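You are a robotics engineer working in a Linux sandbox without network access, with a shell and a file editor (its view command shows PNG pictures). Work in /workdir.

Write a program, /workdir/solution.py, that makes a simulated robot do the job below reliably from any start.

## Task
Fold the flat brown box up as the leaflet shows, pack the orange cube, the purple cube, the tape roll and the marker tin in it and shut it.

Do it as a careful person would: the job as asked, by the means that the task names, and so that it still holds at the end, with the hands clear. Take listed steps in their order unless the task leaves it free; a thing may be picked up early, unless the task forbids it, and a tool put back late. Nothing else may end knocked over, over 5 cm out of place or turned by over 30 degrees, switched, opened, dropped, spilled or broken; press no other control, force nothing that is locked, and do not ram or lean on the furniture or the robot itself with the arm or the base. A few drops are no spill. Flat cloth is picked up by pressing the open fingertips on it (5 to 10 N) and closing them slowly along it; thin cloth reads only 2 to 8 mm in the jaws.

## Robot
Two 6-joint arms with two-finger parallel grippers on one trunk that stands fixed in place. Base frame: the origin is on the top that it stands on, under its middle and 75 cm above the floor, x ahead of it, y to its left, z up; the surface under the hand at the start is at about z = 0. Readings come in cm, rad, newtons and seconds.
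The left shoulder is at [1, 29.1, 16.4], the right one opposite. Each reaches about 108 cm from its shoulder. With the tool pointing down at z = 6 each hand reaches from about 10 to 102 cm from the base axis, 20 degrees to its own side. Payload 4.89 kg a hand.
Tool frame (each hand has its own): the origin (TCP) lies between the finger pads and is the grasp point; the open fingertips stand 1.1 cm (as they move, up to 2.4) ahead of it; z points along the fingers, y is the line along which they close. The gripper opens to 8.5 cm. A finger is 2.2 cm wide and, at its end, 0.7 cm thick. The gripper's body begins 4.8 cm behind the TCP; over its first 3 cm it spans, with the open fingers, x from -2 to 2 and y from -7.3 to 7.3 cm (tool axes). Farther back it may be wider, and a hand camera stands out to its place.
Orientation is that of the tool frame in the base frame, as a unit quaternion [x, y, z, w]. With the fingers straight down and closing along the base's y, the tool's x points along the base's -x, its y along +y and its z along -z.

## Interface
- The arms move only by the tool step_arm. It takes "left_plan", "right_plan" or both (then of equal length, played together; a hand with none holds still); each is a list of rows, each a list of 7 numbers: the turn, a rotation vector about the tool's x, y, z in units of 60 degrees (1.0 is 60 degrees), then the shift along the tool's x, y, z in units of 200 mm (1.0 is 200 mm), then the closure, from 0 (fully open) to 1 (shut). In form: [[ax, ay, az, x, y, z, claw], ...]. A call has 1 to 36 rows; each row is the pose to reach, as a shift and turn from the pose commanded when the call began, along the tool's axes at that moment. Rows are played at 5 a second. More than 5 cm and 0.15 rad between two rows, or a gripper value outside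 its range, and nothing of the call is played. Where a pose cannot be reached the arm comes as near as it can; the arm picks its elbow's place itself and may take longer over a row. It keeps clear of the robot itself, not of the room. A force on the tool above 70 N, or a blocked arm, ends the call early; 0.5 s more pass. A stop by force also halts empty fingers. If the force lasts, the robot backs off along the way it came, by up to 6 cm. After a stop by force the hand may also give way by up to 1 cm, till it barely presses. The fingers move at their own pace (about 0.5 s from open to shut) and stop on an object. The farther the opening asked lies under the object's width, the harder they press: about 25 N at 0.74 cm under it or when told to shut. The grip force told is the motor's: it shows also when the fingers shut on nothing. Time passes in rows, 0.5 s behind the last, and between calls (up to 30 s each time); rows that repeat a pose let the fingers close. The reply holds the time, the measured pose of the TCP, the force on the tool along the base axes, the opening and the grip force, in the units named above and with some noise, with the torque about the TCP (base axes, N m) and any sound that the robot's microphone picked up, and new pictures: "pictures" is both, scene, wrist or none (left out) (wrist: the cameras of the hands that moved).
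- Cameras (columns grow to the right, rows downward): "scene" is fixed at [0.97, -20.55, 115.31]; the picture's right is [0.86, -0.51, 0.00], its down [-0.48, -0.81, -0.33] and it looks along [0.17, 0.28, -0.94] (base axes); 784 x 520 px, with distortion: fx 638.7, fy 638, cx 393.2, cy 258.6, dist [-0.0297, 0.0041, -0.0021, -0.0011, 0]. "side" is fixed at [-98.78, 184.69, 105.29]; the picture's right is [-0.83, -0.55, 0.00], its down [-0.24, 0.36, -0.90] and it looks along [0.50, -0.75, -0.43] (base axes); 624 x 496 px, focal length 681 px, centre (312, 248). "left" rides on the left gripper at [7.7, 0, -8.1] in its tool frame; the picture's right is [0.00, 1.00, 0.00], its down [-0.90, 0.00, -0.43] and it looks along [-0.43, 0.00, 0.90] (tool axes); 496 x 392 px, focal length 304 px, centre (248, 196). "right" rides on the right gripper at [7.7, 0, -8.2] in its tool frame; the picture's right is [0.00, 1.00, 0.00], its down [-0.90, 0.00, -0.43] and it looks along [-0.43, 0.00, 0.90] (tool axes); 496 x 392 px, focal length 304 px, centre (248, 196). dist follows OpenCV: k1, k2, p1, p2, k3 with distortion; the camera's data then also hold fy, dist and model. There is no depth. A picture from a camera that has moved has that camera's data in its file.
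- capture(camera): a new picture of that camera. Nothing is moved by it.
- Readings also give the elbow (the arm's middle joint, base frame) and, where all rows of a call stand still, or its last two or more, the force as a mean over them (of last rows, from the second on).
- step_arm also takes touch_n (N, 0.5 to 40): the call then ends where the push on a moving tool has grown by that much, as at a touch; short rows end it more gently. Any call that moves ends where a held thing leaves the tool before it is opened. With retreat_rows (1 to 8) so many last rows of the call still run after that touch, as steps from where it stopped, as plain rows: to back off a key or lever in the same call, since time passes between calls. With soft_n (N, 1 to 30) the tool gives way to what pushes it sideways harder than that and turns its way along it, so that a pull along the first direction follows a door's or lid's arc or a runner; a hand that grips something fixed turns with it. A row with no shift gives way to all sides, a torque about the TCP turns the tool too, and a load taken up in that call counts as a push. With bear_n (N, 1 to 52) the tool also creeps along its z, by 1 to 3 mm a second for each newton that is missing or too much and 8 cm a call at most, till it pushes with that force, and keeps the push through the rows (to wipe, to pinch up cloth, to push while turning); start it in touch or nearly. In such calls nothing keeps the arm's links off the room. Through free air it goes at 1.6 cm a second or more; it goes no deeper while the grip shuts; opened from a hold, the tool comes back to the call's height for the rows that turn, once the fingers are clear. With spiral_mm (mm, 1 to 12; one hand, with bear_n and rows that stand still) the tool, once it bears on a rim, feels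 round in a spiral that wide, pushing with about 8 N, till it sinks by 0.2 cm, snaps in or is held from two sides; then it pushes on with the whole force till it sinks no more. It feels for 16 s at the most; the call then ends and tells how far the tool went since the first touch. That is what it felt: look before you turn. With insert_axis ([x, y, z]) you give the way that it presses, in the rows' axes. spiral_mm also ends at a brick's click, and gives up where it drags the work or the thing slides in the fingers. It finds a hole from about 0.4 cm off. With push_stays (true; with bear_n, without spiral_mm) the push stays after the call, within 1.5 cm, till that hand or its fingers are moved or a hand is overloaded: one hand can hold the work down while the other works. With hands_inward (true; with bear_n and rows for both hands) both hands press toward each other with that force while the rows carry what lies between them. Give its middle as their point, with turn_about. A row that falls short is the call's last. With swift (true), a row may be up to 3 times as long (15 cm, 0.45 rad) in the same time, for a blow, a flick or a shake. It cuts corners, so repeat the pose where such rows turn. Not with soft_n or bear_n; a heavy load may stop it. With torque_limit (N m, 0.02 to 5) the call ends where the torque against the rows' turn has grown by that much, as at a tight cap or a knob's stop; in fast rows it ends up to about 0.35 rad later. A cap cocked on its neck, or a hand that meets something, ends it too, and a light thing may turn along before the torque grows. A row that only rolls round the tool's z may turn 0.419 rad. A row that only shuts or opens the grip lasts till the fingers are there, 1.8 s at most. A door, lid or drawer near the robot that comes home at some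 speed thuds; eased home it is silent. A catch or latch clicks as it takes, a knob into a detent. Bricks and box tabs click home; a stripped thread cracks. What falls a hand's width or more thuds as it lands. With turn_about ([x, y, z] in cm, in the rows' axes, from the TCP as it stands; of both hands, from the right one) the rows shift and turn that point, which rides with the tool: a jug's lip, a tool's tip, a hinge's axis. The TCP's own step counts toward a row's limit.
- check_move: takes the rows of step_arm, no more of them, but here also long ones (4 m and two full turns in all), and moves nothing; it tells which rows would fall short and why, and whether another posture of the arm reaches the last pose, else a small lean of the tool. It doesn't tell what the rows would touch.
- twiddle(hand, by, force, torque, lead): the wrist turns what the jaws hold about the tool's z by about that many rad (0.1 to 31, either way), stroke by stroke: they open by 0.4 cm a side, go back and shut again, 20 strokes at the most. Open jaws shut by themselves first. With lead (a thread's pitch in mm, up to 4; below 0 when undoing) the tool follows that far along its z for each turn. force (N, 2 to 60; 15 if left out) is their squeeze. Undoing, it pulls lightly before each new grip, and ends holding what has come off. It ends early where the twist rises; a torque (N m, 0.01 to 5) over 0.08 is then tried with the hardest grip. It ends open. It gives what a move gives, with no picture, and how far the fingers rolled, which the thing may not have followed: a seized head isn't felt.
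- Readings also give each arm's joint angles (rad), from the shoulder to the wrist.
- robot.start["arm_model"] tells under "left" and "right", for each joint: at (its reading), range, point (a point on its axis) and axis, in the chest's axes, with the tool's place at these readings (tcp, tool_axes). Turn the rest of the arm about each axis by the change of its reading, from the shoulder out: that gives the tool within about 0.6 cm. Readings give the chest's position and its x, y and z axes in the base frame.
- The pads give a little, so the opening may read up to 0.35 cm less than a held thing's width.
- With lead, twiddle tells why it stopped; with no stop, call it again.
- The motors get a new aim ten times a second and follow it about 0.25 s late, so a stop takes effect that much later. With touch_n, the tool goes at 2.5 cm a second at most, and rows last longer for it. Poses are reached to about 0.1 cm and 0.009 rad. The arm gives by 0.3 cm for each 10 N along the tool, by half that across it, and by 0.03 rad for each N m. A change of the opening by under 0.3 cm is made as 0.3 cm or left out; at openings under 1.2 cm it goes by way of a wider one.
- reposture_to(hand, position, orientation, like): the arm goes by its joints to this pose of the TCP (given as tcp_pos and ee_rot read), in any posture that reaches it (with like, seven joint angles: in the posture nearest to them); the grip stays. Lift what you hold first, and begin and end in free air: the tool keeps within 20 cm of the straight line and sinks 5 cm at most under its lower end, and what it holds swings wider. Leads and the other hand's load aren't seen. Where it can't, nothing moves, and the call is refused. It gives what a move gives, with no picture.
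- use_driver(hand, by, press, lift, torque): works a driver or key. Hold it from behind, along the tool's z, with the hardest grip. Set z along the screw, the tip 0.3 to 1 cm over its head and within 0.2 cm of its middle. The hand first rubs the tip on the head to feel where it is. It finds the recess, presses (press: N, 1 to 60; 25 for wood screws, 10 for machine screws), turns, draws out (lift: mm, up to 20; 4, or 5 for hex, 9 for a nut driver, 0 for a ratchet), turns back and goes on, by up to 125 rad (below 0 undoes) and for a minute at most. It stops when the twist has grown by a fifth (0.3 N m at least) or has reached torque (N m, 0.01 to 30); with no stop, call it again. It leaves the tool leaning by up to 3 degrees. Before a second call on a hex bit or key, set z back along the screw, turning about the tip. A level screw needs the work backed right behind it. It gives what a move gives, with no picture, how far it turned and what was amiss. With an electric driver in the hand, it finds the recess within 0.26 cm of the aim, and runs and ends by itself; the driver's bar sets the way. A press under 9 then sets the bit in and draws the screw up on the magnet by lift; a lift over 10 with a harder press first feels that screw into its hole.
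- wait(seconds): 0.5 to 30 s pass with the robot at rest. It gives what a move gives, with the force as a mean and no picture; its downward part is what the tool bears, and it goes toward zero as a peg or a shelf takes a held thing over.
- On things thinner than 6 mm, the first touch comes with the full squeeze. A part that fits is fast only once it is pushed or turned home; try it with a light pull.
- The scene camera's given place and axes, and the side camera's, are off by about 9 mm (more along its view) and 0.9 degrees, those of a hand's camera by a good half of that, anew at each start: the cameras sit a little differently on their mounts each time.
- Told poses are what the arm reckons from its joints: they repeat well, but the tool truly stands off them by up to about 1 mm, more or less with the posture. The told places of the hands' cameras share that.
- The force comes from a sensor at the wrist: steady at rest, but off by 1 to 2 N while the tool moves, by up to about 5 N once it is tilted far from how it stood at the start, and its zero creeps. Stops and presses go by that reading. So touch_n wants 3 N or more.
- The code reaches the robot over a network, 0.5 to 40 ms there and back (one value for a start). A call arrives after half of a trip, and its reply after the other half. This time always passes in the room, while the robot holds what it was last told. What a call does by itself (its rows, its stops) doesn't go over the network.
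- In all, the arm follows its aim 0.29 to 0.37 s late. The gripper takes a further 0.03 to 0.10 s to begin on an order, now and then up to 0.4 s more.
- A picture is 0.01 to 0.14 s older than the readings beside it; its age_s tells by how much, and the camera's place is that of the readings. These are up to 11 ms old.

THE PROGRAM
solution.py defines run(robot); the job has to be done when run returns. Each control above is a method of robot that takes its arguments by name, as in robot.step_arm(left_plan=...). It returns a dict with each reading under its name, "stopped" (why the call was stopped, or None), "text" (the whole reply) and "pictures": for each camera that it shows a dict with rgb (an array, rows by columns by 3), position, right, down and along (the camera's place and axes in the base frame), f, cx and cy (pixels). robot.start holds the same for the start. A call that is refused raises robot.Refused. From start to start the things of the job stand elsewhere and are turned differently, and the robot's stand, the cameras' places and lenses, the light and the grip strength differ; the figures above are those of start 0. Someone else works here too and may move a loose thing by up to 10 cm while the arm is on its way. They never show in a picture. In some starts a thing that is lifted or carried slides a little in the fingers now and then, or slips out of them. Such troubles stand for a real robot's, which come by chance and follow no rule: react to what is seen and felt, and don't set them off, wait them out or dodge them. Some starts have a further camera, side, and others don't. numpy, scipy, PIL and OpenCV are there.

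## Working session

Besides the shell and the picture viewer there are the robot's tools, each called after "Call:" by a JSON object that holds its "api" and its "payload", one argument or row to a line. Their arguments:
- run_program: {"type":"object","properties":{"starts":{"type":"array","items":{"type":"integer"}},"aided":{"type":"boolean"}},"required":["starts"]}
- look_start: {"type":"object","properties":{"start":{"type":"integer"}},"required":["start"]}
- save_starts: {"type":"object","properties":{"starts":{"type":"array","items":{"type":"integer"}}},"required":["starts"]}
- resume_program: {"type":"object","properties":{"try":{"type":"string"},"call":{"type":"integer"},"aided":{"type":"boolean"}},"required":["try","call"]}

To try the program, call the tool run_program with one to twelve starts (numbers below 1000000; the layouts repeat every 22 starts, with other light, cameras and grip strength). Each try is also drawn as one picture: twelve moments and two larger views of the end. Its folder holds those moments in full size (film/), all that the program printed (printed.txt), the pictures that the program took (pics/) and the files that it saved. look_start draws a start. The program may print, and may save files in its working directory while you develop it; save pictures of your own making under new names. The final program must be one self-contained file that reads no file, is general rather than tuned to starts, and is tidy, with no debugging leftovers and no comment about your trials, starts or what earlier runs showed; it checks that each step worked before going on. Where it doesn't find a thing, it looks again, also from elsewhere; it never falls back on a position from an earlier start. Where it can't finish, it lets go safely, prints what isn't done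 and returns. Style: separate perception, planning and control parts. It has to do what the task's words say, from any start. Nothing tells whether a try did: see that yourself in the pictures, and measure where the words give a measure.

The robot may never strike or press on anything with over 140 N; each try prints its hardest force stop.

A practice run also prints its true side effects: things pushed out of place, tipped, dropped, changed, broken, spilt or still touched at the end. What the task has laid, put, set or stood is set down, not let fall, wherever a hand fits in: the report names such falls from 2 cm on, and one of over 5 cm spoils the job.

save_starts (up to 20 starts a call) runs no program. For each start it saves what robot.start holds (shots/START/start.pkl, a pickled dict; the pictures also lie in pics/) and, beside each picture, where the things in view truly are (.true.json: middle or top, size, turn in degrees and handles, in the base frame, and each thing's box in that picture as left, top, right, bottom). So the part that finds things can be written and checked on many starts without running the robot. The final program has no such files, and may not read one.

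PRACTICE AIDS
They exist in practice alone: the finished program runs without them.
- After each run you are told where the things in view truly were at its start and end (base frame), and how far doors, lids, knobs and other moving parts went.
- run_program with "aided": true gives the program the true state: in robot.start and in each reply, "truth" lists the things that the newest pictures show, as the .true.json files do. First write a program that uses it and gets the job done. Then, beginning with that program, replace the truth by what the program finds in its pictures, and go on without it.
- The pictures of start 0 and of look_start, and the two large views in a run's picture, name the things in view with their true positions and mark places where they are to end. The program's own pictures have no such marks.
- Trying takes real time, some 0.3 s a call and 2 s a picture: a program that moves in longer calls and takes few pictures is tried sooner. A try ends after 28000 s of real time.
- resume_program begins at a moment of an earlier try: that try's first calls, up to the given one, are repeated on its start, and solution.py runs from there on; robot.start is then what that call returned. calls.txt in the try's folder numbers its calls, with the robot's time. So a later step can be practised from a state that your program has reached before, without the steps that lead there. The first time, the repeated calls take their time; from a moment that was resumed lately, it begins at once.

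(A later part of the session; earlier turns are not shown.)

```bash
cd /workdir; sed -n '/^def leaflet_distance/,$p' src/10_geometry.py; sed -n '1,/def local(self/p' src/20_perception.py; wc -l src/*
```

```text
def leaflet_distance(points, leaflet):
    local = (points - leaflet[:3, 3]) @ leaflet[:3, :3]
    section = np.maximum.reduce([local @ LEAFLET_FACE, -local[..., 0], local[..., 0] - LEAFLET_DEPTH,
                                 local[..., 2] - LEAFLET_HEIGHT])
    beside = np.abs(local[..., 1]) - LEAFLET_WIDTH / 2
    return np.hypot(np.maximum(section, 0), np.maximum(beside, 0)) + np.minimum(np.maximum(section, beside), 0)


def tray_distance(points, tray):
    """Distance to the tray's rim."""
    local = np.abs((points - tray[:3, 3]) @ tray[:3, :3])
    aside = np.abs((local[..., :2] - TRAY_SIZE / 2 + 0.3).max(-1)) - 0.3
    return np.hypot(np.maximum(aside, 0), np.maximum(local[..., 2] - TRAY_RIM, 0))


def goods_distance(points, goods):
    """Distance to the nearest of some goods, given as their poses by name."""
    distance = np.full(points.shape[:-1], 99.0)
    for name, T in goods.items():
        offset = points - T[:3, 3]
        aside, above = np.hypot(offset[..., 0], offset[..., 1]) - GOODS[name].radius, offset[..., 2] - GOODS[name].height
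        distance = np.minimum(distance, np.where(above > 0, np.hypot(np.maximum(aside, 0), above), aside))
    return distance
# ======================================================================================
# Perception: pictures
# ======================================================================================
POST_BALLS = np.concatenate([np.linspace([*a, radius], [*b, radius], 2 + int(np.linalg.norm(np.subtract(b, a)) / 2.5))
                             for a, b, radius in POST])


def hidden_by(eye, points, balls, radii):
    """Which points lie behind some ball as seen from each eye."""
    rays, offsets = points - eye[..., None, :], balls - eye[..., None, :]
    lengths = np.linalg.norm(rays, axis=-1)[..., None]
    along = rays @ np.swapaxes(offsets, -1, -2) / lengths
    aside = (offsets ** 2).sum(-1)[..., None, :] - along ** 2
    return ((aside < radii ** 2) & (along > 2.5) & (along < lengths)).any(-1)


def grown(mask, pixels):
    """A mask grown, or shrunk, by so many pixels."""
    disc = cv2.getStructuringElement(cv2.MORPH_ELLIPSE, (2 * abs(pixels) + 1,) * 2)
    return (cv2.dilate if pixels > 0 else cv2.erode)(mask.astype(np.uint8), disc) > 0


class Sight:
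    """A picture from a hand's camera: its pose, its colours against the table's, and what the robot hides."""

    def __init__(self, hand, picture, mount, arm_balls, neutral=None):
        self.hand, rgb = hand, picture["rgb"]
        self.pose = pose(picture["position"], np.column_stack([picture[k] for k in ("right", "down", "along")])) @ mount
        self.f, self.centre = picture["f"], np.array([picture["cx"], picture["cy"]], np.float32)
        if picture.get("dist") is not None:
            lens = lambda fy: np.array([[self.f, 0, self.centre[0]], [0, fy, self.centre[1]], [0, 0, 1]])
            rgb = cv2.undistort(rgb, lens(picture["fy"]), np.array(picture["dist"], float), None, lens(self.f))
        self.hidden = self.robot_mask(rgb.shape[:2], arm_balls)
        red, green, blue = np.moveaxis(np.log(cv2.GaussianBlur(rgb.astype(np.float32), (0, 0), 0.8) + 4), -1, 0)
        light, tints = (red + green + blue) / 3, np.array([red - blue, green - (red + blue) / 2])
        white = np.percentile(light[~self.hidden], 85)
        self.neutral = np.median(tints[:, ~self.hidden & (light > white - 0.1)], 1) if neutral is None else neutral
        self.light, (self.warmth, self.greenness) = light - white, tints - self.neutral[:, None, None]

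    def robot_mask(self, shape, arm_balls):
        rows, columns = np.mgrid[1.5:shape[0]:4, 1.5:shape[1]:4]
        rays = np.stack([columns - self.centre[0], rows - self.centre[1], self.f + 0 * rows], -1).reshape(-1, 3)
        balls = np.concatenate([*arm_balls, POST_BALLS[:, :3]])
        radii = np.concatenate([RADII + 0.3 + 0.7 * ~GRIPPER] * len(arm_balls) + [POST_BALLS[:, 3] + 1.0])
        mask = hidden_by(self.pose[:3, 3], apply(self.pose, rays), balls, radii).reshape(rows.shape)
        return grown(cv2.resize(mask.astype(np.uint8), shape[::-1], interpolation=cv2.INTER_NEAREST), 4)

    def local(self, points):
    19 src/00_head.py
   355 src/10_geometry.py
   287 src/20_perception.py
    99 src/30_motion.py
   612 src/40_strokes.py
   154 src/50_control.py
   105 src/55_eyes.py
   541 src/60_folder.py
   117 src/70_job.py
  2289 total
```

```bash
cd /workdir; cat src/30_motion.py
```

```text
# ======================================================================================
# Planning: free space
# ======================================================================================
@dataclass
class Scene:
    """What is known of the things on the table."""
    box: np.ndarray = None
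    angles: dict = field(default_factory=lambda: dict.fromkeys(PANELS, 0.0))
    leaflet: np.ndarray = None
    tray: np.ndarray = None
    clutter: Clutter = Clutter(GROUND[..., 0] > 32, 27.0)  # until the table has been seen
    goods: dict = field(default_factory=dict)  # poses of those outside the box
    packed: dict = field(default_factory=dict)  # poses of those inside, in the box's frame

    def forget(self, name):
        self.goods.pop(name, None)
        self.packed.pop(name, None)

    def furniture_distance(self, points):
        """Distance to all things but the box."""
        distance = np.minimum(self.clutter.distance(points), goods_distance(points, self.goods))
        if self.tray is not None:
            distance = np.minimum(distance, tray_distance(points, self.tray))
        return distance if self.leaflet is None else np.minimum(distance, leaflet_distance(points, self.leaflet))

    def box_distance(self, points):
        """Distance to the raised panels of the box."""
        blocks = raised_blocks(self.angles).values() if self.box is not None else ()
        return blocks_distance(points, [(self.box @ T, half) for T, half in blocks])


def own_clearance(hand, q, balls):
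    """How far an arm is from its joints' ends (1 cm for 0.015 rad), from itself, the other's foot and the post."""
    far, fore = GRIPPER | (PARTS == "wrist"), PARTS == "fore"
    room = np.minimum.reduce([
        np.minimum(q - JOINT_LOW, JOINT_HIGH - q).min(-1) / 0.015,
        ball_gaps(balls[..., far, :], RADII[far], balls[..., HEAVY, :], GUARD[HEAVY] + 0.8),
        ball_gaps(balls[..., GRIPPER, :], RADII[GRIPPER], balls[..., fore, :], RADII[fore] + 0.5),
        ball_gaps(balls[..., 6:, :], GUARD[6:], FEET[other(hand)], GUARD[:3]),
        (rod_distance(balls[..., 6:, :], POST) - RADII[6:]).min(-1) - 0.5])
    return np.nan_to_num(room, nan=-99.0)


def clearance(scene, hand, q, claw, neighbour=None):
    """The least room around an arm at joint angles q. `neighbour` holds the other arm's balls."""
    balls = balls_of(hand, q, claw)
    moving = balls[..., 3:, :]
    room = np.minimum(np.minimum(scene.box_distance(moving), moving[..., 2] - CARD) - BULK[3:],
                      scene.furniture_distance(moving) - RADII[3:]).min(-1)
    room = np.minimum(room, own_clearance(hand, q, balls))
    if neighbour is not None:
        room = np.minimum(room, ball_gaps(balls, GUARD, neighbour, GUARD))
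    return np.nan_to_num(room, nan=-99.0)


def joint_line(a, b, step=0.04):
    return np.linspace(a, b, int(np.abs(b - a).max() / step) + 2)


def find_route(room_at, start, goal, margin, tries=400):
    """Joint-space corners of a free way from start to goal (two trees that grow toward each other).
    The way keeps `margin` of room, less only near ends that have less. Returns None if there is none."""
    rng = np.random.default_rng(0)
    ends = np.array([start, goal])
    end_room = np.minimum(room_at(ends) - 0.25, margin)

    def free_part(a, b):
        line = joint_line(a, b)
        from_ends = np.linalg.norm(line[:, None] - ends, axis=-1)
        needed = np.minimum((end_room + 2.5 * from_ends).min(1), margin)
        blocked = np.flatnonzero(room_at(line) < needed)
        return (line, True) if len(blocked) == 0 else (line[:blocked[0]], False)

    if free_part(start, goal)[1]:
        return [start, goal]
    trees = [[[start]], [[goal]]]
    for k in range(tries):
        target = start + rng.uniform() * (goal - start) + rng.normal(0, 0.25 + 0.5 * k / tries, 6) * [1, 1, 1, 1, 0.6, 2]
        joined = []
        for tree in trees:
            branch = min(tree, key=lambda way: np.linalg.norm(way[-1] - target))
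            line, whole = free_part(branch[-1], target)
            if len(line) > 2:
                tree.append(branch + [line[-1] if whole else line[-2]])
                target = tree[-1][-1]
            joined.append(tree[-1] if len(line) > 2 and (whole or not joined) else None)
        if all(way is not None for way in joined):
            way = joined[0] + joined[1][-2::-1]
            way = way if way[0] is start else way[::-1]
            for _ in range(30):
                dense = np.concatenate([joint_line(a, b, 0.15)[:-1] for a, b in zip(way, way[1:])] + [[goal]])
                i, j = np.sort(rng.integers(len(dense), size=2))
                if j > i + 1 and free_part(dense[i], dense[j])[1]:
                    way = [*dense[:i + 1], *dense[j:]]
            return way
        trees.reverse()
    return None
```

```bash
cd /workdir; cat src/40_strokes.py
```

```text
# ======================================================================================
# Planning: the strokes that fold the box, in the box's frame
# ======================================================================================
# A role is one hand's share in a stroke: alternative rows of key poses, each with its room toward
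# the box and its cost. A helper's `beside` names the worker's key poses that it has to keep clear of.
# A role that `presses` needs the table under its last pose. A variant's `errand` holds the balls of an arm
# that is busy elsewhere on the table, and that the box must leave room for.
Role = namedtuple("Role", "poses claw rooms costs beside presses", defaults=[False])
Variant = namedtuple("Variant", "offset work helps hands errand", defaults=[HANDS, None])
Stroke = namedtuple("Stroke", "name variants points tall")
Flap = namedtuple("Flap", "crease outward length offsets pins")  # pins: along the crease and behind it

SIGN = {"right": 1.0, "left": -1.0}
FLAPS = {"right side": Flap(9.4 * X, X, 5.0, (0, -5, 5), [(0, 16), (-5, 16), (5, 16)]),
         "left side": Flap(-9.4 * X, -X, 5.0, (0, -5, 5), [(0, 16), (-5, 16), (5, 16)]),
         "inner": Flap(-15.2 * Y, -Y, 5.15, (0,), [(0, 18.5), (0, 22)]),
         "flap": Flap(33.7 * Y, Y, 4.0, (0, -5, 5), [(0, 15), (-6, 15), (6, 15), (-6, 11), (6, 11)])}
# Card springs back by about 0.4.
PEAKS = {"side": 152, "ear": 145, "inner": 115, "flap": 112, "wing": 155, "slack wing": 144}
HELD = {"back": 47, "lid": 28, "flap": 172}  # the creases while a hand holds the lid
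LET_GO = {"back": 43, "lid": 23, "flap": 104}
LID_PANELS = ("lid", "flap", "right wing", "left wing")
WALL_CLAW = claw_for(3.4)
FINGER = 0.63  # from the tool's axis to the outer face of the shut fingers
RIM_Y, RIM_Z = -9.55, 5.3
FLOOR_PINS = [(0, -3, CARD), (0, -5.5, CARD), (-5, -4, CARD), (5, -4, CARD)]
SLOTS = np.array([(x, y, CARD) for y in (-3.6, 3.8) for x in (-3.8, 3.8)])
RIDING_WIDTH = 6.4
LID_GRIP = 14.8  # how far from its crease the fingertips hold the lid
# Taking the lid: its slope, the fingertip's depth under its edge, the wrist's lean, and the fingers' opening.
SQUEEZING = [(120, 0.8, 25, 3.0), (108, 0.8, 12, 3.0), (98, 1.0, 0, 3.0), (92, 1.5, 0, 2.8), (90, 2.1, 0, 2.4),
             (90, 2.9, 0, 1.6), (90, 18.7 - LID_GRIP, 0, 1.1), (89.7, 18.7 - LID_GRIP, 0, 1.0)]


def orientations(facings, leans=(), towards=(), cost=1.0):
    """Orientations with their costs."""
    tilts = [(0, 0)] + list(product(leans, towards))
    return [(upright(facing, lean, toward), cost * lean / 20) for lean, toward in tilts for facing in facings]


PIN_TURNS = orientations(range(0, 360, 45), (12, 24), range(0, 360, 45), 0.5)


def make_role(rows, claw=1.0, beside=None, shapes=(), touching=()):
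    """A role from pairs of key poses and cost. Those that would hit the box in one of `shapes` are left out."""
    poses, costs = np.array([poses for poses, _ in rows]), np.array([cost for _, cost in rows])
    blocks = [block for angles in shapes for name, block in raised_blocks(angles).items() if name not in touching]
    gaps = (blocks_distance(gripper_balls(poses, claw), blocks) - RADII[GRIPPER]).min(-1)
    rooms = gaps.min(-1) + 1.2
    free = (rooms > 0) & (gaps[:, 0] > 0.3)
    return Role(poses[free], claw, rooms[free], costs[free], beside)


def tips_at(points, R, claw=1.0):
    return [at_tip(point, R, claw) for point in points]


def pin_role(points, shapes, beside, touching=(), turns=PIN_TURNS):
    """Pressing on the box with the shut fingers."""
    rows = [(tips_at([np.add(p, 7 * Z), p], R), cost) for p in points for R, cost in turns]
    return make_role(rows, 1.0, beside, shapes, touching)._replace(presses=True)


def tall_blocks(shapes):
    return [(T, half) for angles in shapes for T, half in raised_blocks(angles).values() if T[2, 3] > 7.0]


def make_stroke(name, variants, shapes, sway=(np.eye(4),)):
    """`shapes` are the crease angles that the box goes through, `sway` the ways it may shift meanwhile."""
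    points = np.concatenate([apply(T, box_points(angles)) for angles in shapes for T in sway])
    return Stroke(name, variants, points, tall_blocks(shapes))


def flap_point(flap, offset, out, z):
    """The place `out` beyond a flap's crease and `offset` along it."""
    return flap.crease + np.cross(Z, flap.outward) * offset + flap.outward * out + Z * z


def pressing_point(flap, offset, deg):
    """Where the shut fingertips hold a flap folded by this angle."""
    reach, (cos, sin, _) = flap.length - 1.0, heading(deg)
    return flap_point(flap, offset, reach * cos + CARD / 2 * sin + FINGER, reach * sin + CARD / 2 * (1 - cos))


def flap_stroke(name, angles):
    """Lifts a flat flap by its edge and folds it over. The inner wall then draws the front wall up."""
    flap, peak = FLAPS[name], PEAKS[name.split()[-1]]
    along = np.degrees(np.arctan2(*flap.outward[1::-1])) + np.array([90, -90])
    shapes = [{**angles, name: deg} for deg in (0, 15, 60, 100, peak)]
    shapes += [{**angles, "front": deg} for deg in (15, 45, 90) if name == "inner"]
    variants = []
    for offset in flap.offsets:
        tips = [flap_point(flap, offset, flap.length + 1.5, z) for z in (8, 0)] + [pressing_point(flap, offset, peak)]
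        tips += [flap_point(flap, offset, 3.0, flap.length + 4.0)] + [(0, -11, 13), (0, -9.9, 8)] * (name == "inner")
        work = make_role([(tips_at(tips, R), cost + abs(offset) / 20) for R, cost in orientations(along, (10,), along, 2)])
        pins = [flap_point(flap, at, -back, CARD) for at, back in flap.pins if at == offset or name == "flap"]
        variants.append(Variant(offset, work, [pin_role(pins, shapes, range(len(tips)))]))
    return make_stroke(name, variants, shapes)


def ear_signs(name):
    return SIGN[name.split()[0]], 1.0 if "back" in name else -1.0


def ear_path(name, angles, R, count):
    """The fingertips' way round an ear's crease, from outside the side wall."""
    (sx, sy), radius, peak = ear_signs(name), 4.6, PEAKS["ear"]
    crease_x = 9.4 + 3.0 * heading(angles[PANELS[name].parent])[0]
    normal = heading(peak) * [sx, sy, 0]
    half = 1.1 * abs(normal @ R[:, 0]) + FINGER * abs(normal @ R[:, 1]) + CARD / 2 + 2.2 * max(normal @ R[:, 2], 0)
    sweep = np.radians(np.linspace(-35, peak - np.degrees(np.arcsin(half / radius)), count))
    return np.column_stack([sx * (crease_x - radius * np.sin(sweep)), sy * (9.55 + radius * np.cos(sweep)),
                            np.full(count, 2.0)])


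def ear_stroke(name, angles):
    """Sweeps an ear inward. The wrist may only lean outward: fingers that overhang the ear would jam it."""
    sx, sy = ear_signs(name)
    shapes = [{**angles, name: deg} for deg in (0, 45, 90)]
    rows, outward = [], np.degrees(np.arctan2(sy, sx))
    for R, cost in orientations(range(0, 360, 45), (9, 20), outward + np.array([-45, 0, 45]), 2):
        tips = ear_path(name, angles, R, 3)
        rows.append((tips_at([tips[0] + 7 * Z, *tips, tips[1] + 6 * Z], R), cost))
    pins = [(x * sx, y * sy, CARD) for x, y in [(-5, 0), (0, -5), (5, -5), (-5, -5)]]
    return make_stroke(name, [Variant(0, make_role(rows), [pin_role(pins, shapes, range(5))])], shapes)


def roll_stroke(name, angles):
    """Rolls the inner wall over the ears and pinches it, while the other hand presses its tabs home."""
    shapes = [angles, {**angles, "front": 90, "inner": 30}]
    variants = []
    for x in (5, -5):
        tips = [(x, -19, 12), (x, -17, 7.5), (x, -6.8, 5.8), (x, RIM_Y, 2.0)]
        work = make_role([(tips_at(tips, R), cost) for R, cost in orientations((0, 180), (10,), (0, 180), 2)], 0.6)
        pin = pin_role([(-0.6 * x, 5, CARD), (-x, 3, CARD)], shapes, (0, 2, 3))
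        press = pin_role([(-1.2 * x, RIM_Y, RIM_Z)], (), (3,), turns=orientations(range(0, 360, 45), (10,), (0, 180), 2))
        variants.append(Variant(x, work, [pin, press]))
    return make_stroke(name, variants, shapes)


def stands_up(angles):
    return angles["back"] > 10


def behind_lid(angles, deg, depth):
    """A point just behind the lid, `depth` under its far edge, with the lid pushed from rest to this slope.
    A back wall that has been raised before takes its share of the turn."""
    back = angles["back"] + 0.45 * (deg - slope(angles)) * stands_up(angles)
    below = np.interp(deg, [75, 90], [0, 1]) * (heading(deg)[0] * Y + (heading(deg)[1] - 1) * Z) + Z
    edge = apply(panel_frame("lid", {"back": back, "lid": deg - back}), [0, 33.7, CARD / 2])
    return edge + 0.2 * Y - depth * below


def slope(angles):
    """The lid's angle against the table."""
    return angles["back"] + angles["lid"]


def riding_pose(R, point, lean, width=RIDING_WIDTH):
    """The pose with the inner edge of the rear fingertip at a point and the wrist leaning back."""
    R, rear = turn(-X, lean) @ R, np.sign(R[1, 1])
    return at_tip(point + 0.35 * rear * R[:, 1], R, claw_for(width), rear)


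def swing(angles):
    """The slope that the lid needs before the fingers can close over its flap."""
    return 120 if angles["flap"] < 85 else 92


def riding_way(angles):
    """The rear fingertip's places, and the leans, that swing the lid up."""
    start, end = slope(angles), swing(angles)
    degs, lifted = np.linspace(start, end, int(abs(end - start)) // 4 + 2), max(start, 40)
    first = np.interp(start, [0, 8, 30], [0.1, 1.0, 1.8])
    depths = np.interp(degs, [lifted, (lifted + end) / 2, end], [first, 1.2, 0.8])
    return np.array([behind_lid(angles, *both) for both in zip(degs, depths)]), np.interp(degs, [end - 40, end], [10, 25])


def squeezing_poses(R, x, angles):
    """The poses in which the fingers close over the flap of the lid that they have swung up."""
    return [riding_pose(R, behind_lid(angles, min(deg, swing(angles)), depth) + x * X, lean, width)
            for deg, depth, lean, width in SQUEEZING]


def holding_pose(R, x, angles, lean):
    """The pose of a hand that took the upright lid with orientation R, `x` from its middle."""
    return at_tip(apply(panel_frame("lid", angles), [x, 15 + LID_GRIP, CARD]), turn(-X, lean) @ R)


def raising_pose(R, x, back, squeeze=0.0):
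    """The hand leans against the lid's crease, which would otherwise give in place of the back wall's.
    The weaker its grip, the more it has to."""
    angles = {"back": back, "lid": 90 - back + np.interp(back, [0, 50, 82], [0, 2, 4])}
    return holding_pose(R, x, angles, np.interp(back, [30, 82], [0, np.interp(squeeze, [13, 32], [20, 14])]))


def lid_stroke(name, angles):
    """Swings the lid up, takes hold of it and stands the back wall up by it. A lid that has to be taken
    once more is taken in a way that lets the other hand fold the named wing on the spot."""
    slopes = [deg for deg in (10, 45, 105, 120) if slope(angles) < deg <= swing(angles)]
    shapes = [angles, {**angles, **HELD}] + [{**angles, "back": back, "lid": 90 - back} for back in (0, 90)]
    shapes += [{**angles, "lid": deg - angles["back"]} for deg in slopes]
    (points, leans), variants = riding_way(angles), []
    keys = [(points[0] + [0, 3, 8], leans[0]), (points[0] + [0, 3, 0.5], leans[0])]
    keys += [(points[i], leans[i]) for i in (len(points) // 2, -1)]
    helps = [pin_role(FLOOR_PINS, shapes, (0, 3, 4, 5, 6, 7))]
    if stands_up(angles):
        helps.append(wing_role(name, {**angles, **HELD}))
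    for x in (0, -2, 2):
        rows = [([riding_pose(R, point + x * X, lean) for point, lean in keys] + [squeezing_poses(R, x, angles)[2]]
                 + [raising_pose(R, x, 0), raising_pose(R, x, 82), holding_pose(R, x, HELD, 90 - slope(HELD))], cost + abs(x) / 3)
                for R, cost in orientations((0, 180), (10, 20), (0, 180), 0.6)]
        variants.append(Variant(x, make_role(rows, 0.5), helps))
    return make_stroke(name, variants, shapes)


FINGER_CORNERS = np.array([(x, side * y, z) for x in (-1.1, 1.1) for side in (-1, 1)
                           for y, z in ((FINGER, 0), (1.2, -0.7), (1.2, -1.6))])
HELD_AXES = turn(-X, 90 - slope(HELD))  # from the upright lid to the held one
HELD_GRIP = apply(panel_frame("lid", HELD), [0, 15 + LID_GRIP, CARD])


def wing_point(sign, R, deg):
    """Where the shut fingertips hold a wing of the held lid at an angle.
    Their inner corner bears on it far from its crease, where the push twists the lid least."""
    along, normal = heading(-deg) * [sign, 1, 0], heading(90 - deg) * [sign, 1, 0]
    corners = FINGER_CORNERS @ R.T @ HELD_AXES
    bearing = np.exp(-corners @ (normal + np.interp(deg, [30, 90], [0.5, 0]) * along) / 0.2)
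    reach = np.interp(deg, [45, 80, 115, 140], [3.3, 2.5, 2.5, 3.0]) - bearing @ (corners @ along) / bearing.sum()
    offset = [8.85 * sign, 0.15, -0.3] + reach * along + (CARD / 2 - (corners @ normal).min()) * normal
    return HELD_GRIP + HELD_AXES @ offset


def wing_role(name, angles):
    sign = SIGN[name.split()[0]]
    turns = orientations(range(0, 360, 45), (15, 30, 45), [270 + sign * deg for deg in (0, 40, 80, 110)], 0.4)
    turns = [(HELD_AXES @ R, cost) for R, cost in turns]
    paths = [([wing_point(sign, R, deg) for deg in (-25, 30, 90, PEAKS["wing"])], R, cost) for R, cost in turns]
    rows = [(tips_at([tips[0] + 6 * Z, *tips], R), cost) for tips, R, cost in paths]
    return make_role(rows, 1.0, (-1,), [angles], (name,))


def wing_stroke(name, angles, holder, hold):
    """Folds a wing while the other hand holds the lid in the pose `hold`. The box sways meanwhile."""
    variant = Variant(0, make_role([([hold], 0.0)]), [wing_role(name, angles)], (holder,))
    return make_stroke(name, [variant], [angles, {**angles, **LET_GO}], [hinge(HELD_GRIP, Z, deg) for deg in (-4, 4)])


def grasp_poses(name, places, facings, lean):
    """Poses above and at a good in these places. The wrist leans about the line on which the fingers close."""
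    good, (cos, sin, _) = GOODS[name], heading(abs(lean))
    depth = (good.height / 2 - 0.35 - 1.1 * sin) / cos
    turns = [upright(facing, lean, facing) for facing in facings]
    poses = np.array([at_tip(place + good.height / 2 * Z + depth * R[:, 2], R, claw_for(good.width))
                      for place in places for R in turns])
    return np.stack([shifted(poses, 9 * Z), poses], 1)


def pack_stroke(scene, name):
    """Sets a good down in the box. A variant's offset is the pair of poses in which its hand takes the good up."""
    good, lying, variants = GOODS[name], scene.goods[name], []
    around = replace(scene, goods={key: T for key, T in scene.goods.items() if key != name})
    slots = [slot for slot in SLOTS if goods_distance(slot, scene.packed) > good.radius + 0.5]
    for hand, lean in product(HANDS, (0, 12, -12, 22, -22)):
        picks = grasp_poses(name, [lying[:3, 3]], yaw_of(lying) + np.arange(0, 360, good.period), lean)
        rooms, balls = arm_room(around, hand, picks, claw_for(good.width + 2.5))
        rooms, beside_box = rooms.min(1), np.nan_to_num((scene.box_distance(balls) - BULK).min((1, 2)))
        best = np.argmax(np.minimum(rooms, AMPLE) + np.clip(beside_box, -1, 1) - 99 * (rooms <= 0))
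< truncated lines 269-364 >
... bound):
    tall, work, best = [(scene.box @ T, half) for T, half in stroke.tall], variant.work, None
    rows, rooms, balls = role_options(scene, work, hand, tall, bound)
    helpers = []
    for role in variant.helps if len(rows) else ():
        helpers.append((role, *role_options(scene, role, other(hand), tall, bound)))
        if not len(helpers[-1][1]):
            return None
    for row, room, keys in list(zip(rows, rooms, balls))[:6]:
        cost, helps, leeway = work.costs[row], [], 0.0
        for role, help_rows, help_rooms, help_balls in helpers:
            if room - cost <= bound:
                break
            apart = np.min([ball_gaps(help_balls, GUARD, keys[key], GUARD).min(1) for key in role.beside], 0)
            both = np.minimum(apart, help_rooms)
            j = np.argmax(both - role.costs[help_rows] + 0.02 * np.minimum(apart, 8))
            room, leeway = min(room, both[j]), max(leeway, role.costs[help_rows[j]])
            helps.append(role.poses[help_rows[j]])
        if len(helps) == len(helpers) and room - cost - leeway > bound:
            best = Plan(room - cost - leeway, room, stroke, hand, variant.offset, work.poses[row], helps)
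            bound = best.score
    return best


def plan_stroke(scene, stroke, bound=-3.0):
    """The best choice of hands and poses for a stroke with the box where it lies; None if none beats `bound`."""
    best = None
    for variant in stroke.variants:
        if variant.errand is not None and (scene.box_distance(variant.errand) - BULK).min() < 0.3:
            continue
        for hand in variant.hands:
            best = plan_variant(scene, stroke, variant, hand, best.score if best else bound) or best
    return best


# ======================================================================================
# Planning: where the box has to lie, and how it gets there
# ======================================================================================
class Table:
    """The room around the box at every place of a lattice, and the cheapest ways there from where it lies.
    `holding` names a hand that has to come along, and its pose on the box."""
    XS, YS, YAWS = np.arange(6.0, 47), np.arange(-32.0, 35), np.arange(-100.0, 101, 5)
    CELL, RIM, LEVELS = 0.5, 45.0, (0.0, 2 * CARD, 6.0)

    def __init__(self, scene, holding=None):
        xs, ys = (np.arange(a[0] - self.RIM, a[-1] + self.RIM, self.CELL) for a in (self.XS, self.YS))
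        ground = np.stack([*np.meshgrid(xs, ys, indexing="ij"), np.full((len(xs), len(ys)), 0.5)], -1)
        self.scene, self.holding, self.corner, self.points = scene, holding, ground[0, 0, :2], box_points(scene.angles)
        tray = [] if scene.tray is None else [(scene.tray, np.array([*TRAY_SIZE / 2, 9]))]
        low = np.minimum(scene.furniture_distance(ground), blocks_distance(ground, tray)) - 0.5
        feet = rod_distance(ground, footprints(10.2 if self.points[:, 2].max() > 2 else 8.0))
        high = scene.furniture_distance(ground + self.LEVELS[2] * Z) - 0.5
        self.maps = np.array([low, np.minimum(low, feet), np.minimum(high, feet)], np.float32)

    def maps_for(self, points):
        """Pairs of distance map and points. High card passes over the tray. Flat card may lie under the robot's
        feet, as it does at the start, but the middle of the floor has to stay clear of them."""
        points = np.concatenate([points, ring(4.0, 1.0, 12)])
        levels = np.digitize(points[:, 2], self.LEVELS[1:])
        return [(distances, np.unique((points[levels == k, :2] / self.CELL).round(), axis=0) * self.CELL)
                for k, distances in enumerate(self.maps)]

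    def holder_room(self, places):
        if self.holding is None:
            return np.full(len(places), 99.0)
        (hand, hold), tall = self.holding, tall_blocks([self.scene.angles])
        return np.concatenate([arm_room(self.scene, hand, part @ hold, 1.0, [(part @ T, half) for T, half in tall])[0] - 0.7
                               for part in np.array_split(places, len(places) // 2000 + 1)])

    def room_at(self, places, points):
        rooms = []
        for distances, part in self.maps_for(points):
            cells = (apply_all(places, np.column_stack([part, 0 * part[:, 0]]))[..., :2] - self.corner) / self.CELL
            rooms.append(ndimage.map_coordinates(distances, np.moveaxis(cells, -1, 0), order=1, mode="nearest")
                         .min(-1, initial=99.0))
        return np.minimum.reduce([*rooms, self.holder_room(places)])

    def room_all_over(self, points):
        rooms = np.full((len(self.XS), len(self.YS), len(self.YAWS)), 99.0, np.float32)
        for (distances, part), (k, yaw) in product(self.maps_for(points), enumerate(self.YAWS)):
            room = rooms[..., k].copy()
            for i, j in ((part @ turn(Z, yaw)[:2, :2].T + self.RIM) / self.CELL).round().astype(int):
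                np.minimum(room, distances[i::2, j::2][:len(self.XS), :len(self.YS)], out=room)
            rooms[..., k] = room
        return rooms

    def place(self, node):
        return planar(self.XS[node[0]], self.YS[node[1]], self.YAWS[node[2]])

    def explore(self):
        """Finds the effort of sliding the box to each place. Narrow passages count many times over."""
        rooms, box = self.room_all_over(self.points), self.scene.box
        if self.holding is not None:
            rooms[rooms > -2] = np.minimum(rooms[rooms > -2], self.holder_room(np.array([*map(self.place, np.argwhere(rooms > -2))])))
        here = tuple(np.abs(axis - value).argmin() for axis, value in
                     zip((self.XS, self.YS, self.YAWS), (*box[:2, 3], yaw_of(box))))
        toll = np.where(rooms >= min(-0.7, rooms[here] - 0.4), 1 + np.maximum(2 - rooms, 0) ** 4, np.inf)
        number, links = np.arange(rooms.size).reshape(rooms.shape), []
        for step in list(product((1, 0, -1), repeat=3))[:13]:
            a, b = (tuple(slice(max(-s * way, 0), n - max(s * way, 0)) for s, n in zip(step, rooms.shape)) for way in (1, -1))
            length = np.linalg.norm(np.multiply(step, (1, 1, 1.3))) * (toll[a] + toll[b]) / 2
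            free = np.isfinite(length)
            links.append((length[free], number[a][free], number[b][free]))
        lengths, starts, ends = map(np.concatenate, zip(*links))
        graph = sparse.csr_matrix((lengths, (starts, ends)), (rooms.size,) * 2)
        effort, self.before = dijkstra(graph, False, number[here], return_predecessors=True)
        self.effort = effort.reshape(rooms.shape)

    def best_place(self, stroke, samples=150):
        """The reachable place where a stroke has most room for little effort: its node and the plan there."""
        rooms, rng = self.room_all_over(stroke.points), np.random.default_rng(0)
        penalty = 0.5 * np.maximum(2.0 - rooms, 0) + 0.01 * self.effort + 0.1 * np.maximum(12 - self.XS, 0)[:, None, None]
        penalty[rooms < 0.3] = np.inf
        nodes = np.argwhere(np.isfinite(penalty))
        nodes = nodes[rng.permutation(len(nodes))[:samples]]
        found, tried = [(-6.0, None, None)], set()

        def consider(node, bound):
            node = tuple(np.clip(node, 0, np.array(rooms.shape) - 1))
            if node not in tried and bound + penalty[node] < AMPLE:
                tried.add(node)
                plan = plan_stroke(replace(self.scene, box=self.place(node)), stroke, bound + penalty[node])
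                if plan and plan.score - penalty[node] > found[-1][0]:
                    found.append((plan.score - penalty[node], node, plan))
                    found.sort(key=lambda entry: -entry[0])

        for node in sorted(map(tuple, nodes), key=lambda node: penalty[node]):
            consider(node, found[0][0] - 0.7 * (found[0][0] < 1.0))
        for spread in np.linspace(3.0, 0.7, samples if len(found) > 1 else 0):
            node = found[rng.integers(min(len(found) - 1, int(spread + 0.5)))][1]
            consider(node + rng.normal(0, spread, 3).round().astype(int), found[0][0] + 0.05)
        return found[0]

    def best_of(self, strokes):
        """The best place for the first of some strokes that has a good one, or else for any."""
        best = (-9.0, None, None)
        for stroke in strokes:
            best = max(best, self.best_place(stroke), key=lambda entry: entry[0])
            if best[0] > 1.0:
                break
        if best[2] is None or best[2].room < 0.2:
            best = max([best, self.best_place(strokes[0], 700)], key=lambda entry: entry[0])
        if best[2] is None or best[2].room < 0:
            raise Failed(f"there is no place with room for the {strokes[0].name}")
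        return best

    def way_to(self, node):
        """Places, about 1 cm apart, from where the box lies to a node, straight wherever that is no tighter."""
        numbers = [np.ravel_multi_index(node, self.effort.shape)]
        while self.before[numbers[-1]] >= 0:
            numbers.append(self.before[numbers[-1]])
        stops = [self.scene.box] + [self.place(np.unravel_index(n, self.effort.shape)) for n in numbers[-2::-1] or numbers]
        rooms, way, i = np.minimum(self.room_at(np.array(stops), self.points), 2.0), [stops[0]], 0
        while i < len(stops) - 1:
            for j in range(len(stops) - 1, i, -1):
                distance, angle = gap(stops[i], stops[j])
                line = np.array([blend(stops[i], stops[j], s) for s in np.linspace(0, 1, int(distance + 15 * angle) + 2)])
                needed = np.interp(np.linspace(i, j, len(line)), range(len(rooms)), rooms) - 0.4
                if j == i + 1 or (self.room_at(line, self.points) >= needed).all():
                    way, i = way + list(line[1:]), j
                    break
        return np.array(way)


def sliding_role(angles):
    """The grips by which the box can be slid: a pinch on a standing wall, or open fingers on the flat blank."""
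    walls = [((9.4 * s, y), 90) for side, s in SIGN.items() if angles[side + " side"] > 55 for y in (-4, 0, 4)]
    walls += [((x, RIM_Y), 0) for x in (-4, 0, 4) if angles["rim"] > 70]
    rows = [(tips_at([(*spot, 10), (*spot, 2.8)], R), cost + 0.8 * (along == 0)) for spot, along in walls
            for R, cost in orientations((along, along + 180), (12, 24), (along, along + 180))]
    if rows:
        return make_role(rows, WALL_CLAW, None, [angles], [name for name in PANELS if name not in LID_PANELS])
    return make_role([(tips_at([(x, y, 7), (x, y, CARD)], R, 0.0), np.hypot(x, y - 7) / 8) for x in (-4, 0, 4)
                      for y in (-3, 2, 7, 12, 17) for R, _ in orientations(range(0, 360, 45))], 0.0)


def plan_slide(scene, way):
    """The hand and grip that take the box farthest along a way: the hand, its key poses, and how many places."""
    role, tall, best = sliding_role(scene.angles), tall_blocks([scene.angles]), (-99.0, None, None, 0)
    for hand in HANDS:
        alive, rooms, last = np.arange(len(role.poses)), np.minimum(role.rooms, AMPLE), None
        for count, place in enumerate(way, 1):
            poses = place @ role.poses[alive]
            room = arm_room(scene, hand, poses, role.claw, [(place @ T, half) for T, half in tall])[0].min(1)
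            roll = joints_for(hand, poses[:, 1])[:, 5]
            good = (room > 0.5) & (np.abs(roll - (roll if last is None else last)) < 1)
            alive, rooms, last = alive[good], np.minimum(rooms, room)[good], roll[good]
            if not len(alive):
                break
            scores = 0.25 * count + 2.0 * (count == len(way)) + rooms - role.costs[alive]
            if count > 1 and scores.max() > best[0]:
                best = (scores.max(), hand, role.poses[alive[scores.argmax()]], count)
    return best[1:] + (role.claw,)


# ======================================================================================
# Planning: where to look from
# ======================================================================================
CAMERA = np.array([7.7, 0, -8.1])
SIGHT = unit([-0.26, 0, 0.97])  # the middle of what the fingers leave free of the picture


def stands_out(eyes, points, angles):
    """Which points have no part of the box, in this shape, before or behind them as seen from each eye."""
    covered = False
    for name, panel in PANELS.items():
        T = np.linalg.inv(panel_frame(name, angles) @ pose(CARD / 2 * Z))
        start, end = apply(T, eyes)[:, None], apply(T, points)
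        hit = (start + (end - start) * start[..., 2:] / (start - end)[..., 2:])[..., :2]
        covered |= ((hit > panel.outline.min(0) - 0.3) & (hit < panel.outline.max(0) + 0.3)).all(-1)
    return ~covered


def telltale_area(box, eyes, shows, shapes):
    """The area by which the outlines of two shapes of the box differ as seen from each eye."""
    eyes, area = apply(np.linalg.inv(box), eyes), 0.0
    for (angles, others), (name, panel) in product((shapes, shapes[::-1]), PANELS.items()):
        frame, middle = panel_frame(name, angles), panel.outline.mean(0)
        if not np.allclose(frame, panel_frame(name, others), atol=0.1):
            points = apply(frame, edge_points(middle + 0.7 * (panel.outline - middle), 2.5, CARD / 2))
            facing = np.abs(unit(points - eyes[:, None]) @ frame[:3, 2])
            telling = stands_out(eyes, points, others) & shows(apply(box, points))
            area += np.ptp(panel.outline, axis=0).prod() * (facing * telling).mean(1)
    return area


def plan_views(scene, hand, q, claw, neighbour, points, distances, shapes):
    """Poses from which a hand's camera sees the points and can tell the first of some shapes of the box
    from the others. They come best first, each with its merit."""
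    turns = np.array([upright(facing, lean, facing + toward) for facing in range(0, 360, 30)
                      for lean, toward in ((0, 0), (15, 0), (18, 90), (18, 180), (18, 270))])
    middle = (points.min(0) + points.max(0)) / 2
    poses = np.array([pose(middle - R @ (CAMERA + distance * SIGHT), R) for R in turns for distance in distances])
    goals = joints_for(hand, poses)
    free = clearance(scene, hand, goals, claw, neighbour) > 2.0
    poses, goals = poses[free], goals[free]
    eyes, own = poses[:, :3, 3] + poses[:, :3, :3] @ CAMERA, balls_of(hand, goals, claw)

    def shows(points):
        rays = (points - eyes[:, None]) @ poses[:, :3, :3] @ turn(Y, -25.5)
        framed = (np.abs(rays[..., 0]) < 0.6 * rays[..., 2]) & (np.abs(rays[..., 1]) < 0.77 * rays[..., 2])
        return framed & ~hidden_by(eyes, points, own, RADII + 0.3) & ~hidden_by(eyes, points, neighbour, RADII + 0.8)

    telling = 1.0
    for shape in shapes[1:]:
        telling = np.minimum(telling, 0.4 + telltale_area(scene.box, eyes, shows, (shapes[0], shape)) / 12)
    merit = telling * shows(points).mean(1) - 0.05 * np.linalg.norm(goals - q, axis=1)
    merit -= 0.004 * np.linalg.norm(eyes - middle, axis=1)
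    return [(merit[i], hand, poses[i]) for i in np.argsort(-merit)]
```

```bash
cd /workdir; sed -n 266,368p src/40_strokes.py
```

```text
        rooms, balls = arm_room(around, hand, picks, claw_for(good.width + 2.5))
        rooms, beside_box = rooms.min(1), np.nan_to_num((scene.box_distance(balls) - BULK).min((1, 2)))
        best = np.argmax(np.minimum(rooms, AMPLE) + np.clip(beside_box, -1, 1) - 99 * (rooms <= 0))
        if rooms[best] > 0 and slots:
            rows = [(keys, abs(lean) / 5 / good.height) for keys in grasp_poses(name, slots, range(0, 360, 15), lean)]
            role = make_role(rows, claw_for(good.width + 1.2), None, [scene.angles])
            beside = (goods_distance(gripper_balls(role.poses, role.claw), scene.packed) - RADII[GRIPPER]).min((1, 2))
            role = role._replace(rooms=np.minimum(np.minimum(role.rooms, beside + 0.8), rooms[best] + 0.5))
            variants.append(Variant(picks[best], role, [], (hand,), balls[best]))
    return make_stroke(name, variants, [scene.angles])


# The lid stays shut only if a wing rubs on its side wall, but such a wing would land on that wall. So one wing is
# left slack, and while one finger pushes the lid, the hand rolls until the other finger presses that wing in.
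# Stages: the back wall's and the lid's angle, how far above the lid's crease the finger pushes, and the hand's roll.
# The back wall has to stand before the wings come over its ears, so it is first pushed upright by itself.
STANDING = [(60, 30, -1.0, 0), (75, 15, -1.0, 0), (90, 0, -1.0, 0)]
TUCKING = [(68, 22, -1.0, 0), (46, 40, -1.0, 0), (50, 35, 1.3, 0), (73, 36, 3.2, 0), (78, 38, 3.5, 0), (78, 38, 3.5, 58),
           (91, 43, 4.5, 58), (91, 51, 5.2, 56), (91, 57, 5.8, 0)]
SHUTTING = [TUCKING[-1], (91, 65, 6.5, 0), (90, 80, 13, 0), (90, 91, 14, 0)]
STRADDLING_CLAW = claw_for(4.6)


def shutting_pose(R, x, back, lid, reach, roll):
    """The pose with the inner fingertip on the lid's outside, `x` from its middle and `reach` from its crease."""
    frame, side = panel_frame("lid", {"back": back, "lid": lid}), np.sign(x)
    R = R @ turn(Z, side * roll)
    corner = R[:, :2] @ (np.tanh(8 * R[:, :2].T @ -frame[:3, 2]) * [1.1, 0.35])
    corner[0] = R[0, :2] @ [1.1, -0.35 * side]  # the corner that it rolls on must not drag the box sideways
    T = at_tip(apply(frame, [x, 15.0 + reach, 0]) + corner, R, STRADDLING_CLAW, -side)
    return shifted(T, max(0.8 - apply(T, [0, side * 3.0, tip_ahead(STRADDLING_CLAW)])[2], 0) * Z)


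def shutting_way(R, x, stages):
    return np.array([shutting_pose(R, x, *stage) for a, b in zip(stages, stages[1:]) for stage in np.linspace(a, b, 5)])


def standing_way(R, x, angles):
    """The hand's way down behind the lid, level from there to its crease, and on till the back wall stands."""
    back, edge = min(angles["back"], 60), apply(panel_frame("lid", angles), [0, 33.7, 0])
    pushed = shutting_way(R, x, [(back, 90 - back, -1.0, 0), *STANDING])
    behind = shifted(pushed[0], max(edge[1] + 4.5 - pushed[0, 1, 3], 4.0) * Y)
    return np.array([shifted(behind, 9 * Z), behind, *pushed])


def shut_stroke(name, angles):
    """Pushes the lid over from behind, on the side of its slack wing. The other hand presses on the front wall
    until that wing is in, and then stands before it as a fence."""
    shapes = [angles] + [{**angles, "back": back, "lid": lid} for back, lid in ((62, 33), (90, 50), (90, 62), (90, 76), (90, 90))]
    side = SIGN[min(WINGS, key=angles.get).split()[0]]
    x, rows = 6.0 * side, []
    for lean, outward in ((21, 45), (26, 35), (26, 55)):
        R = upright(90, lean, 90 - side * outward)
        poses = [*standing_way(R, x, angles)[[0, 1, 2, -1]], *(shutting_pose(R, x, *stage) for stage in [*TUCKING[-4:], SHUTTING[-1]])]
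        rows.append((poses, (lean - 21) / 20))
    pin = pin_role([(share * x, RIM_Y, RIM_Z) for share in (1, 0.3, -0.5)], shapes[:4], range(8), ["front", "rim", "inner", *EARS])
    fence = [(tips_at([(x, -13.0, 9), (x, -9.95 - (FINGER_CORNERS @ R[1]).max(), 2.5)], R), cost)
             for R, cost in orientations(range(0, 360, 45), (15, 28), (225, 270, 315), 0.3)]
    variant = Variant(x, make_role(rows, STRADDLING_CLAW), [pin, make_role(fence, 1.0, (7, 8), shapes[2:])])
    return make_stroke(name, [variant], shapes)._replace(tall=tall_blocks(shapes[1:]))


# ======================================================================================
# Planning: which hand does what
# ======================================================================================
Plan = namedtuple("Plan", "score room stroke hand offset work helps")
AMPLE = 3.0  # more room than this is no gain


def arm_room(scene, hand, poses, claw, tall=()):
    """The room around an arm in these poses, and its balls. `tall` are blocks that its links must miss."""
    q = joints_for(hand, poses)
    balls = balls_of(hand, q, claw)
    room = np.minimum.reduce([own_clearance(hand, q, balls),
                              (scene.furniture_distance(balls[..., 3:, :]) - RADII[3:]).min(-1),
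                              (blocks_distance(balls[..., ~GRIPPER, :], tall) - BULK[~GRIPPER]).min(-1)])
    return np.nan_to_num(room, nan=-99.0), balls


def role_options(scene, role, hand, tall, bound):
    """The rows of a role that score over `bound` with the box where it lies: numbers, rooms, the arm's balls."""
    poses = scene.box @ role.poses
    q = joints_for(hand, poses)
    with np.errstate(invalid="ignore"):
        usable = np.abs(np.diff(q, axis=1)).max((1, 2), initial=0.0) < 2.5
    usable &= np.isfinite(q).all((1, 2)) & (np.minimum(role.rooms, AMPLE) - role.costs > bound)
    if role.presses:
        usable &= poses[:, -1, 0, 3] > TABLE_REAR
    rows, rooms = np.flatnonzero(usable), np.minimum(role.rooms, AMPLE)[usable]
    for key in np.roll(range(poses.shape[1]), -1):
        if len(rows):
            rooms = np.minimum(rooms, arm_room(scene, hand, poses[rows, key], role.claw, tall)[0])
            good = rooms - role.costs[rows] > bound
            rows, rooms = rows[good], rooms[good]
    order = np.argsort(role.costs[rows] - rooms, kind="stable")
    return rows[order], rooms[order], balls_of(hand, q[rows[order]], role.claw)


def plan_variant(scene, stroke, variant, hand, bound):
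    tall, work, best = [(scene.box @ T, half) for T, half in stroke.tall], variant.work, None
    rows, rooms, balls = role_options(scene, work, hand, tall, bound)
    helpers = []
    for role in variant.helps if len(rows) else ():
```

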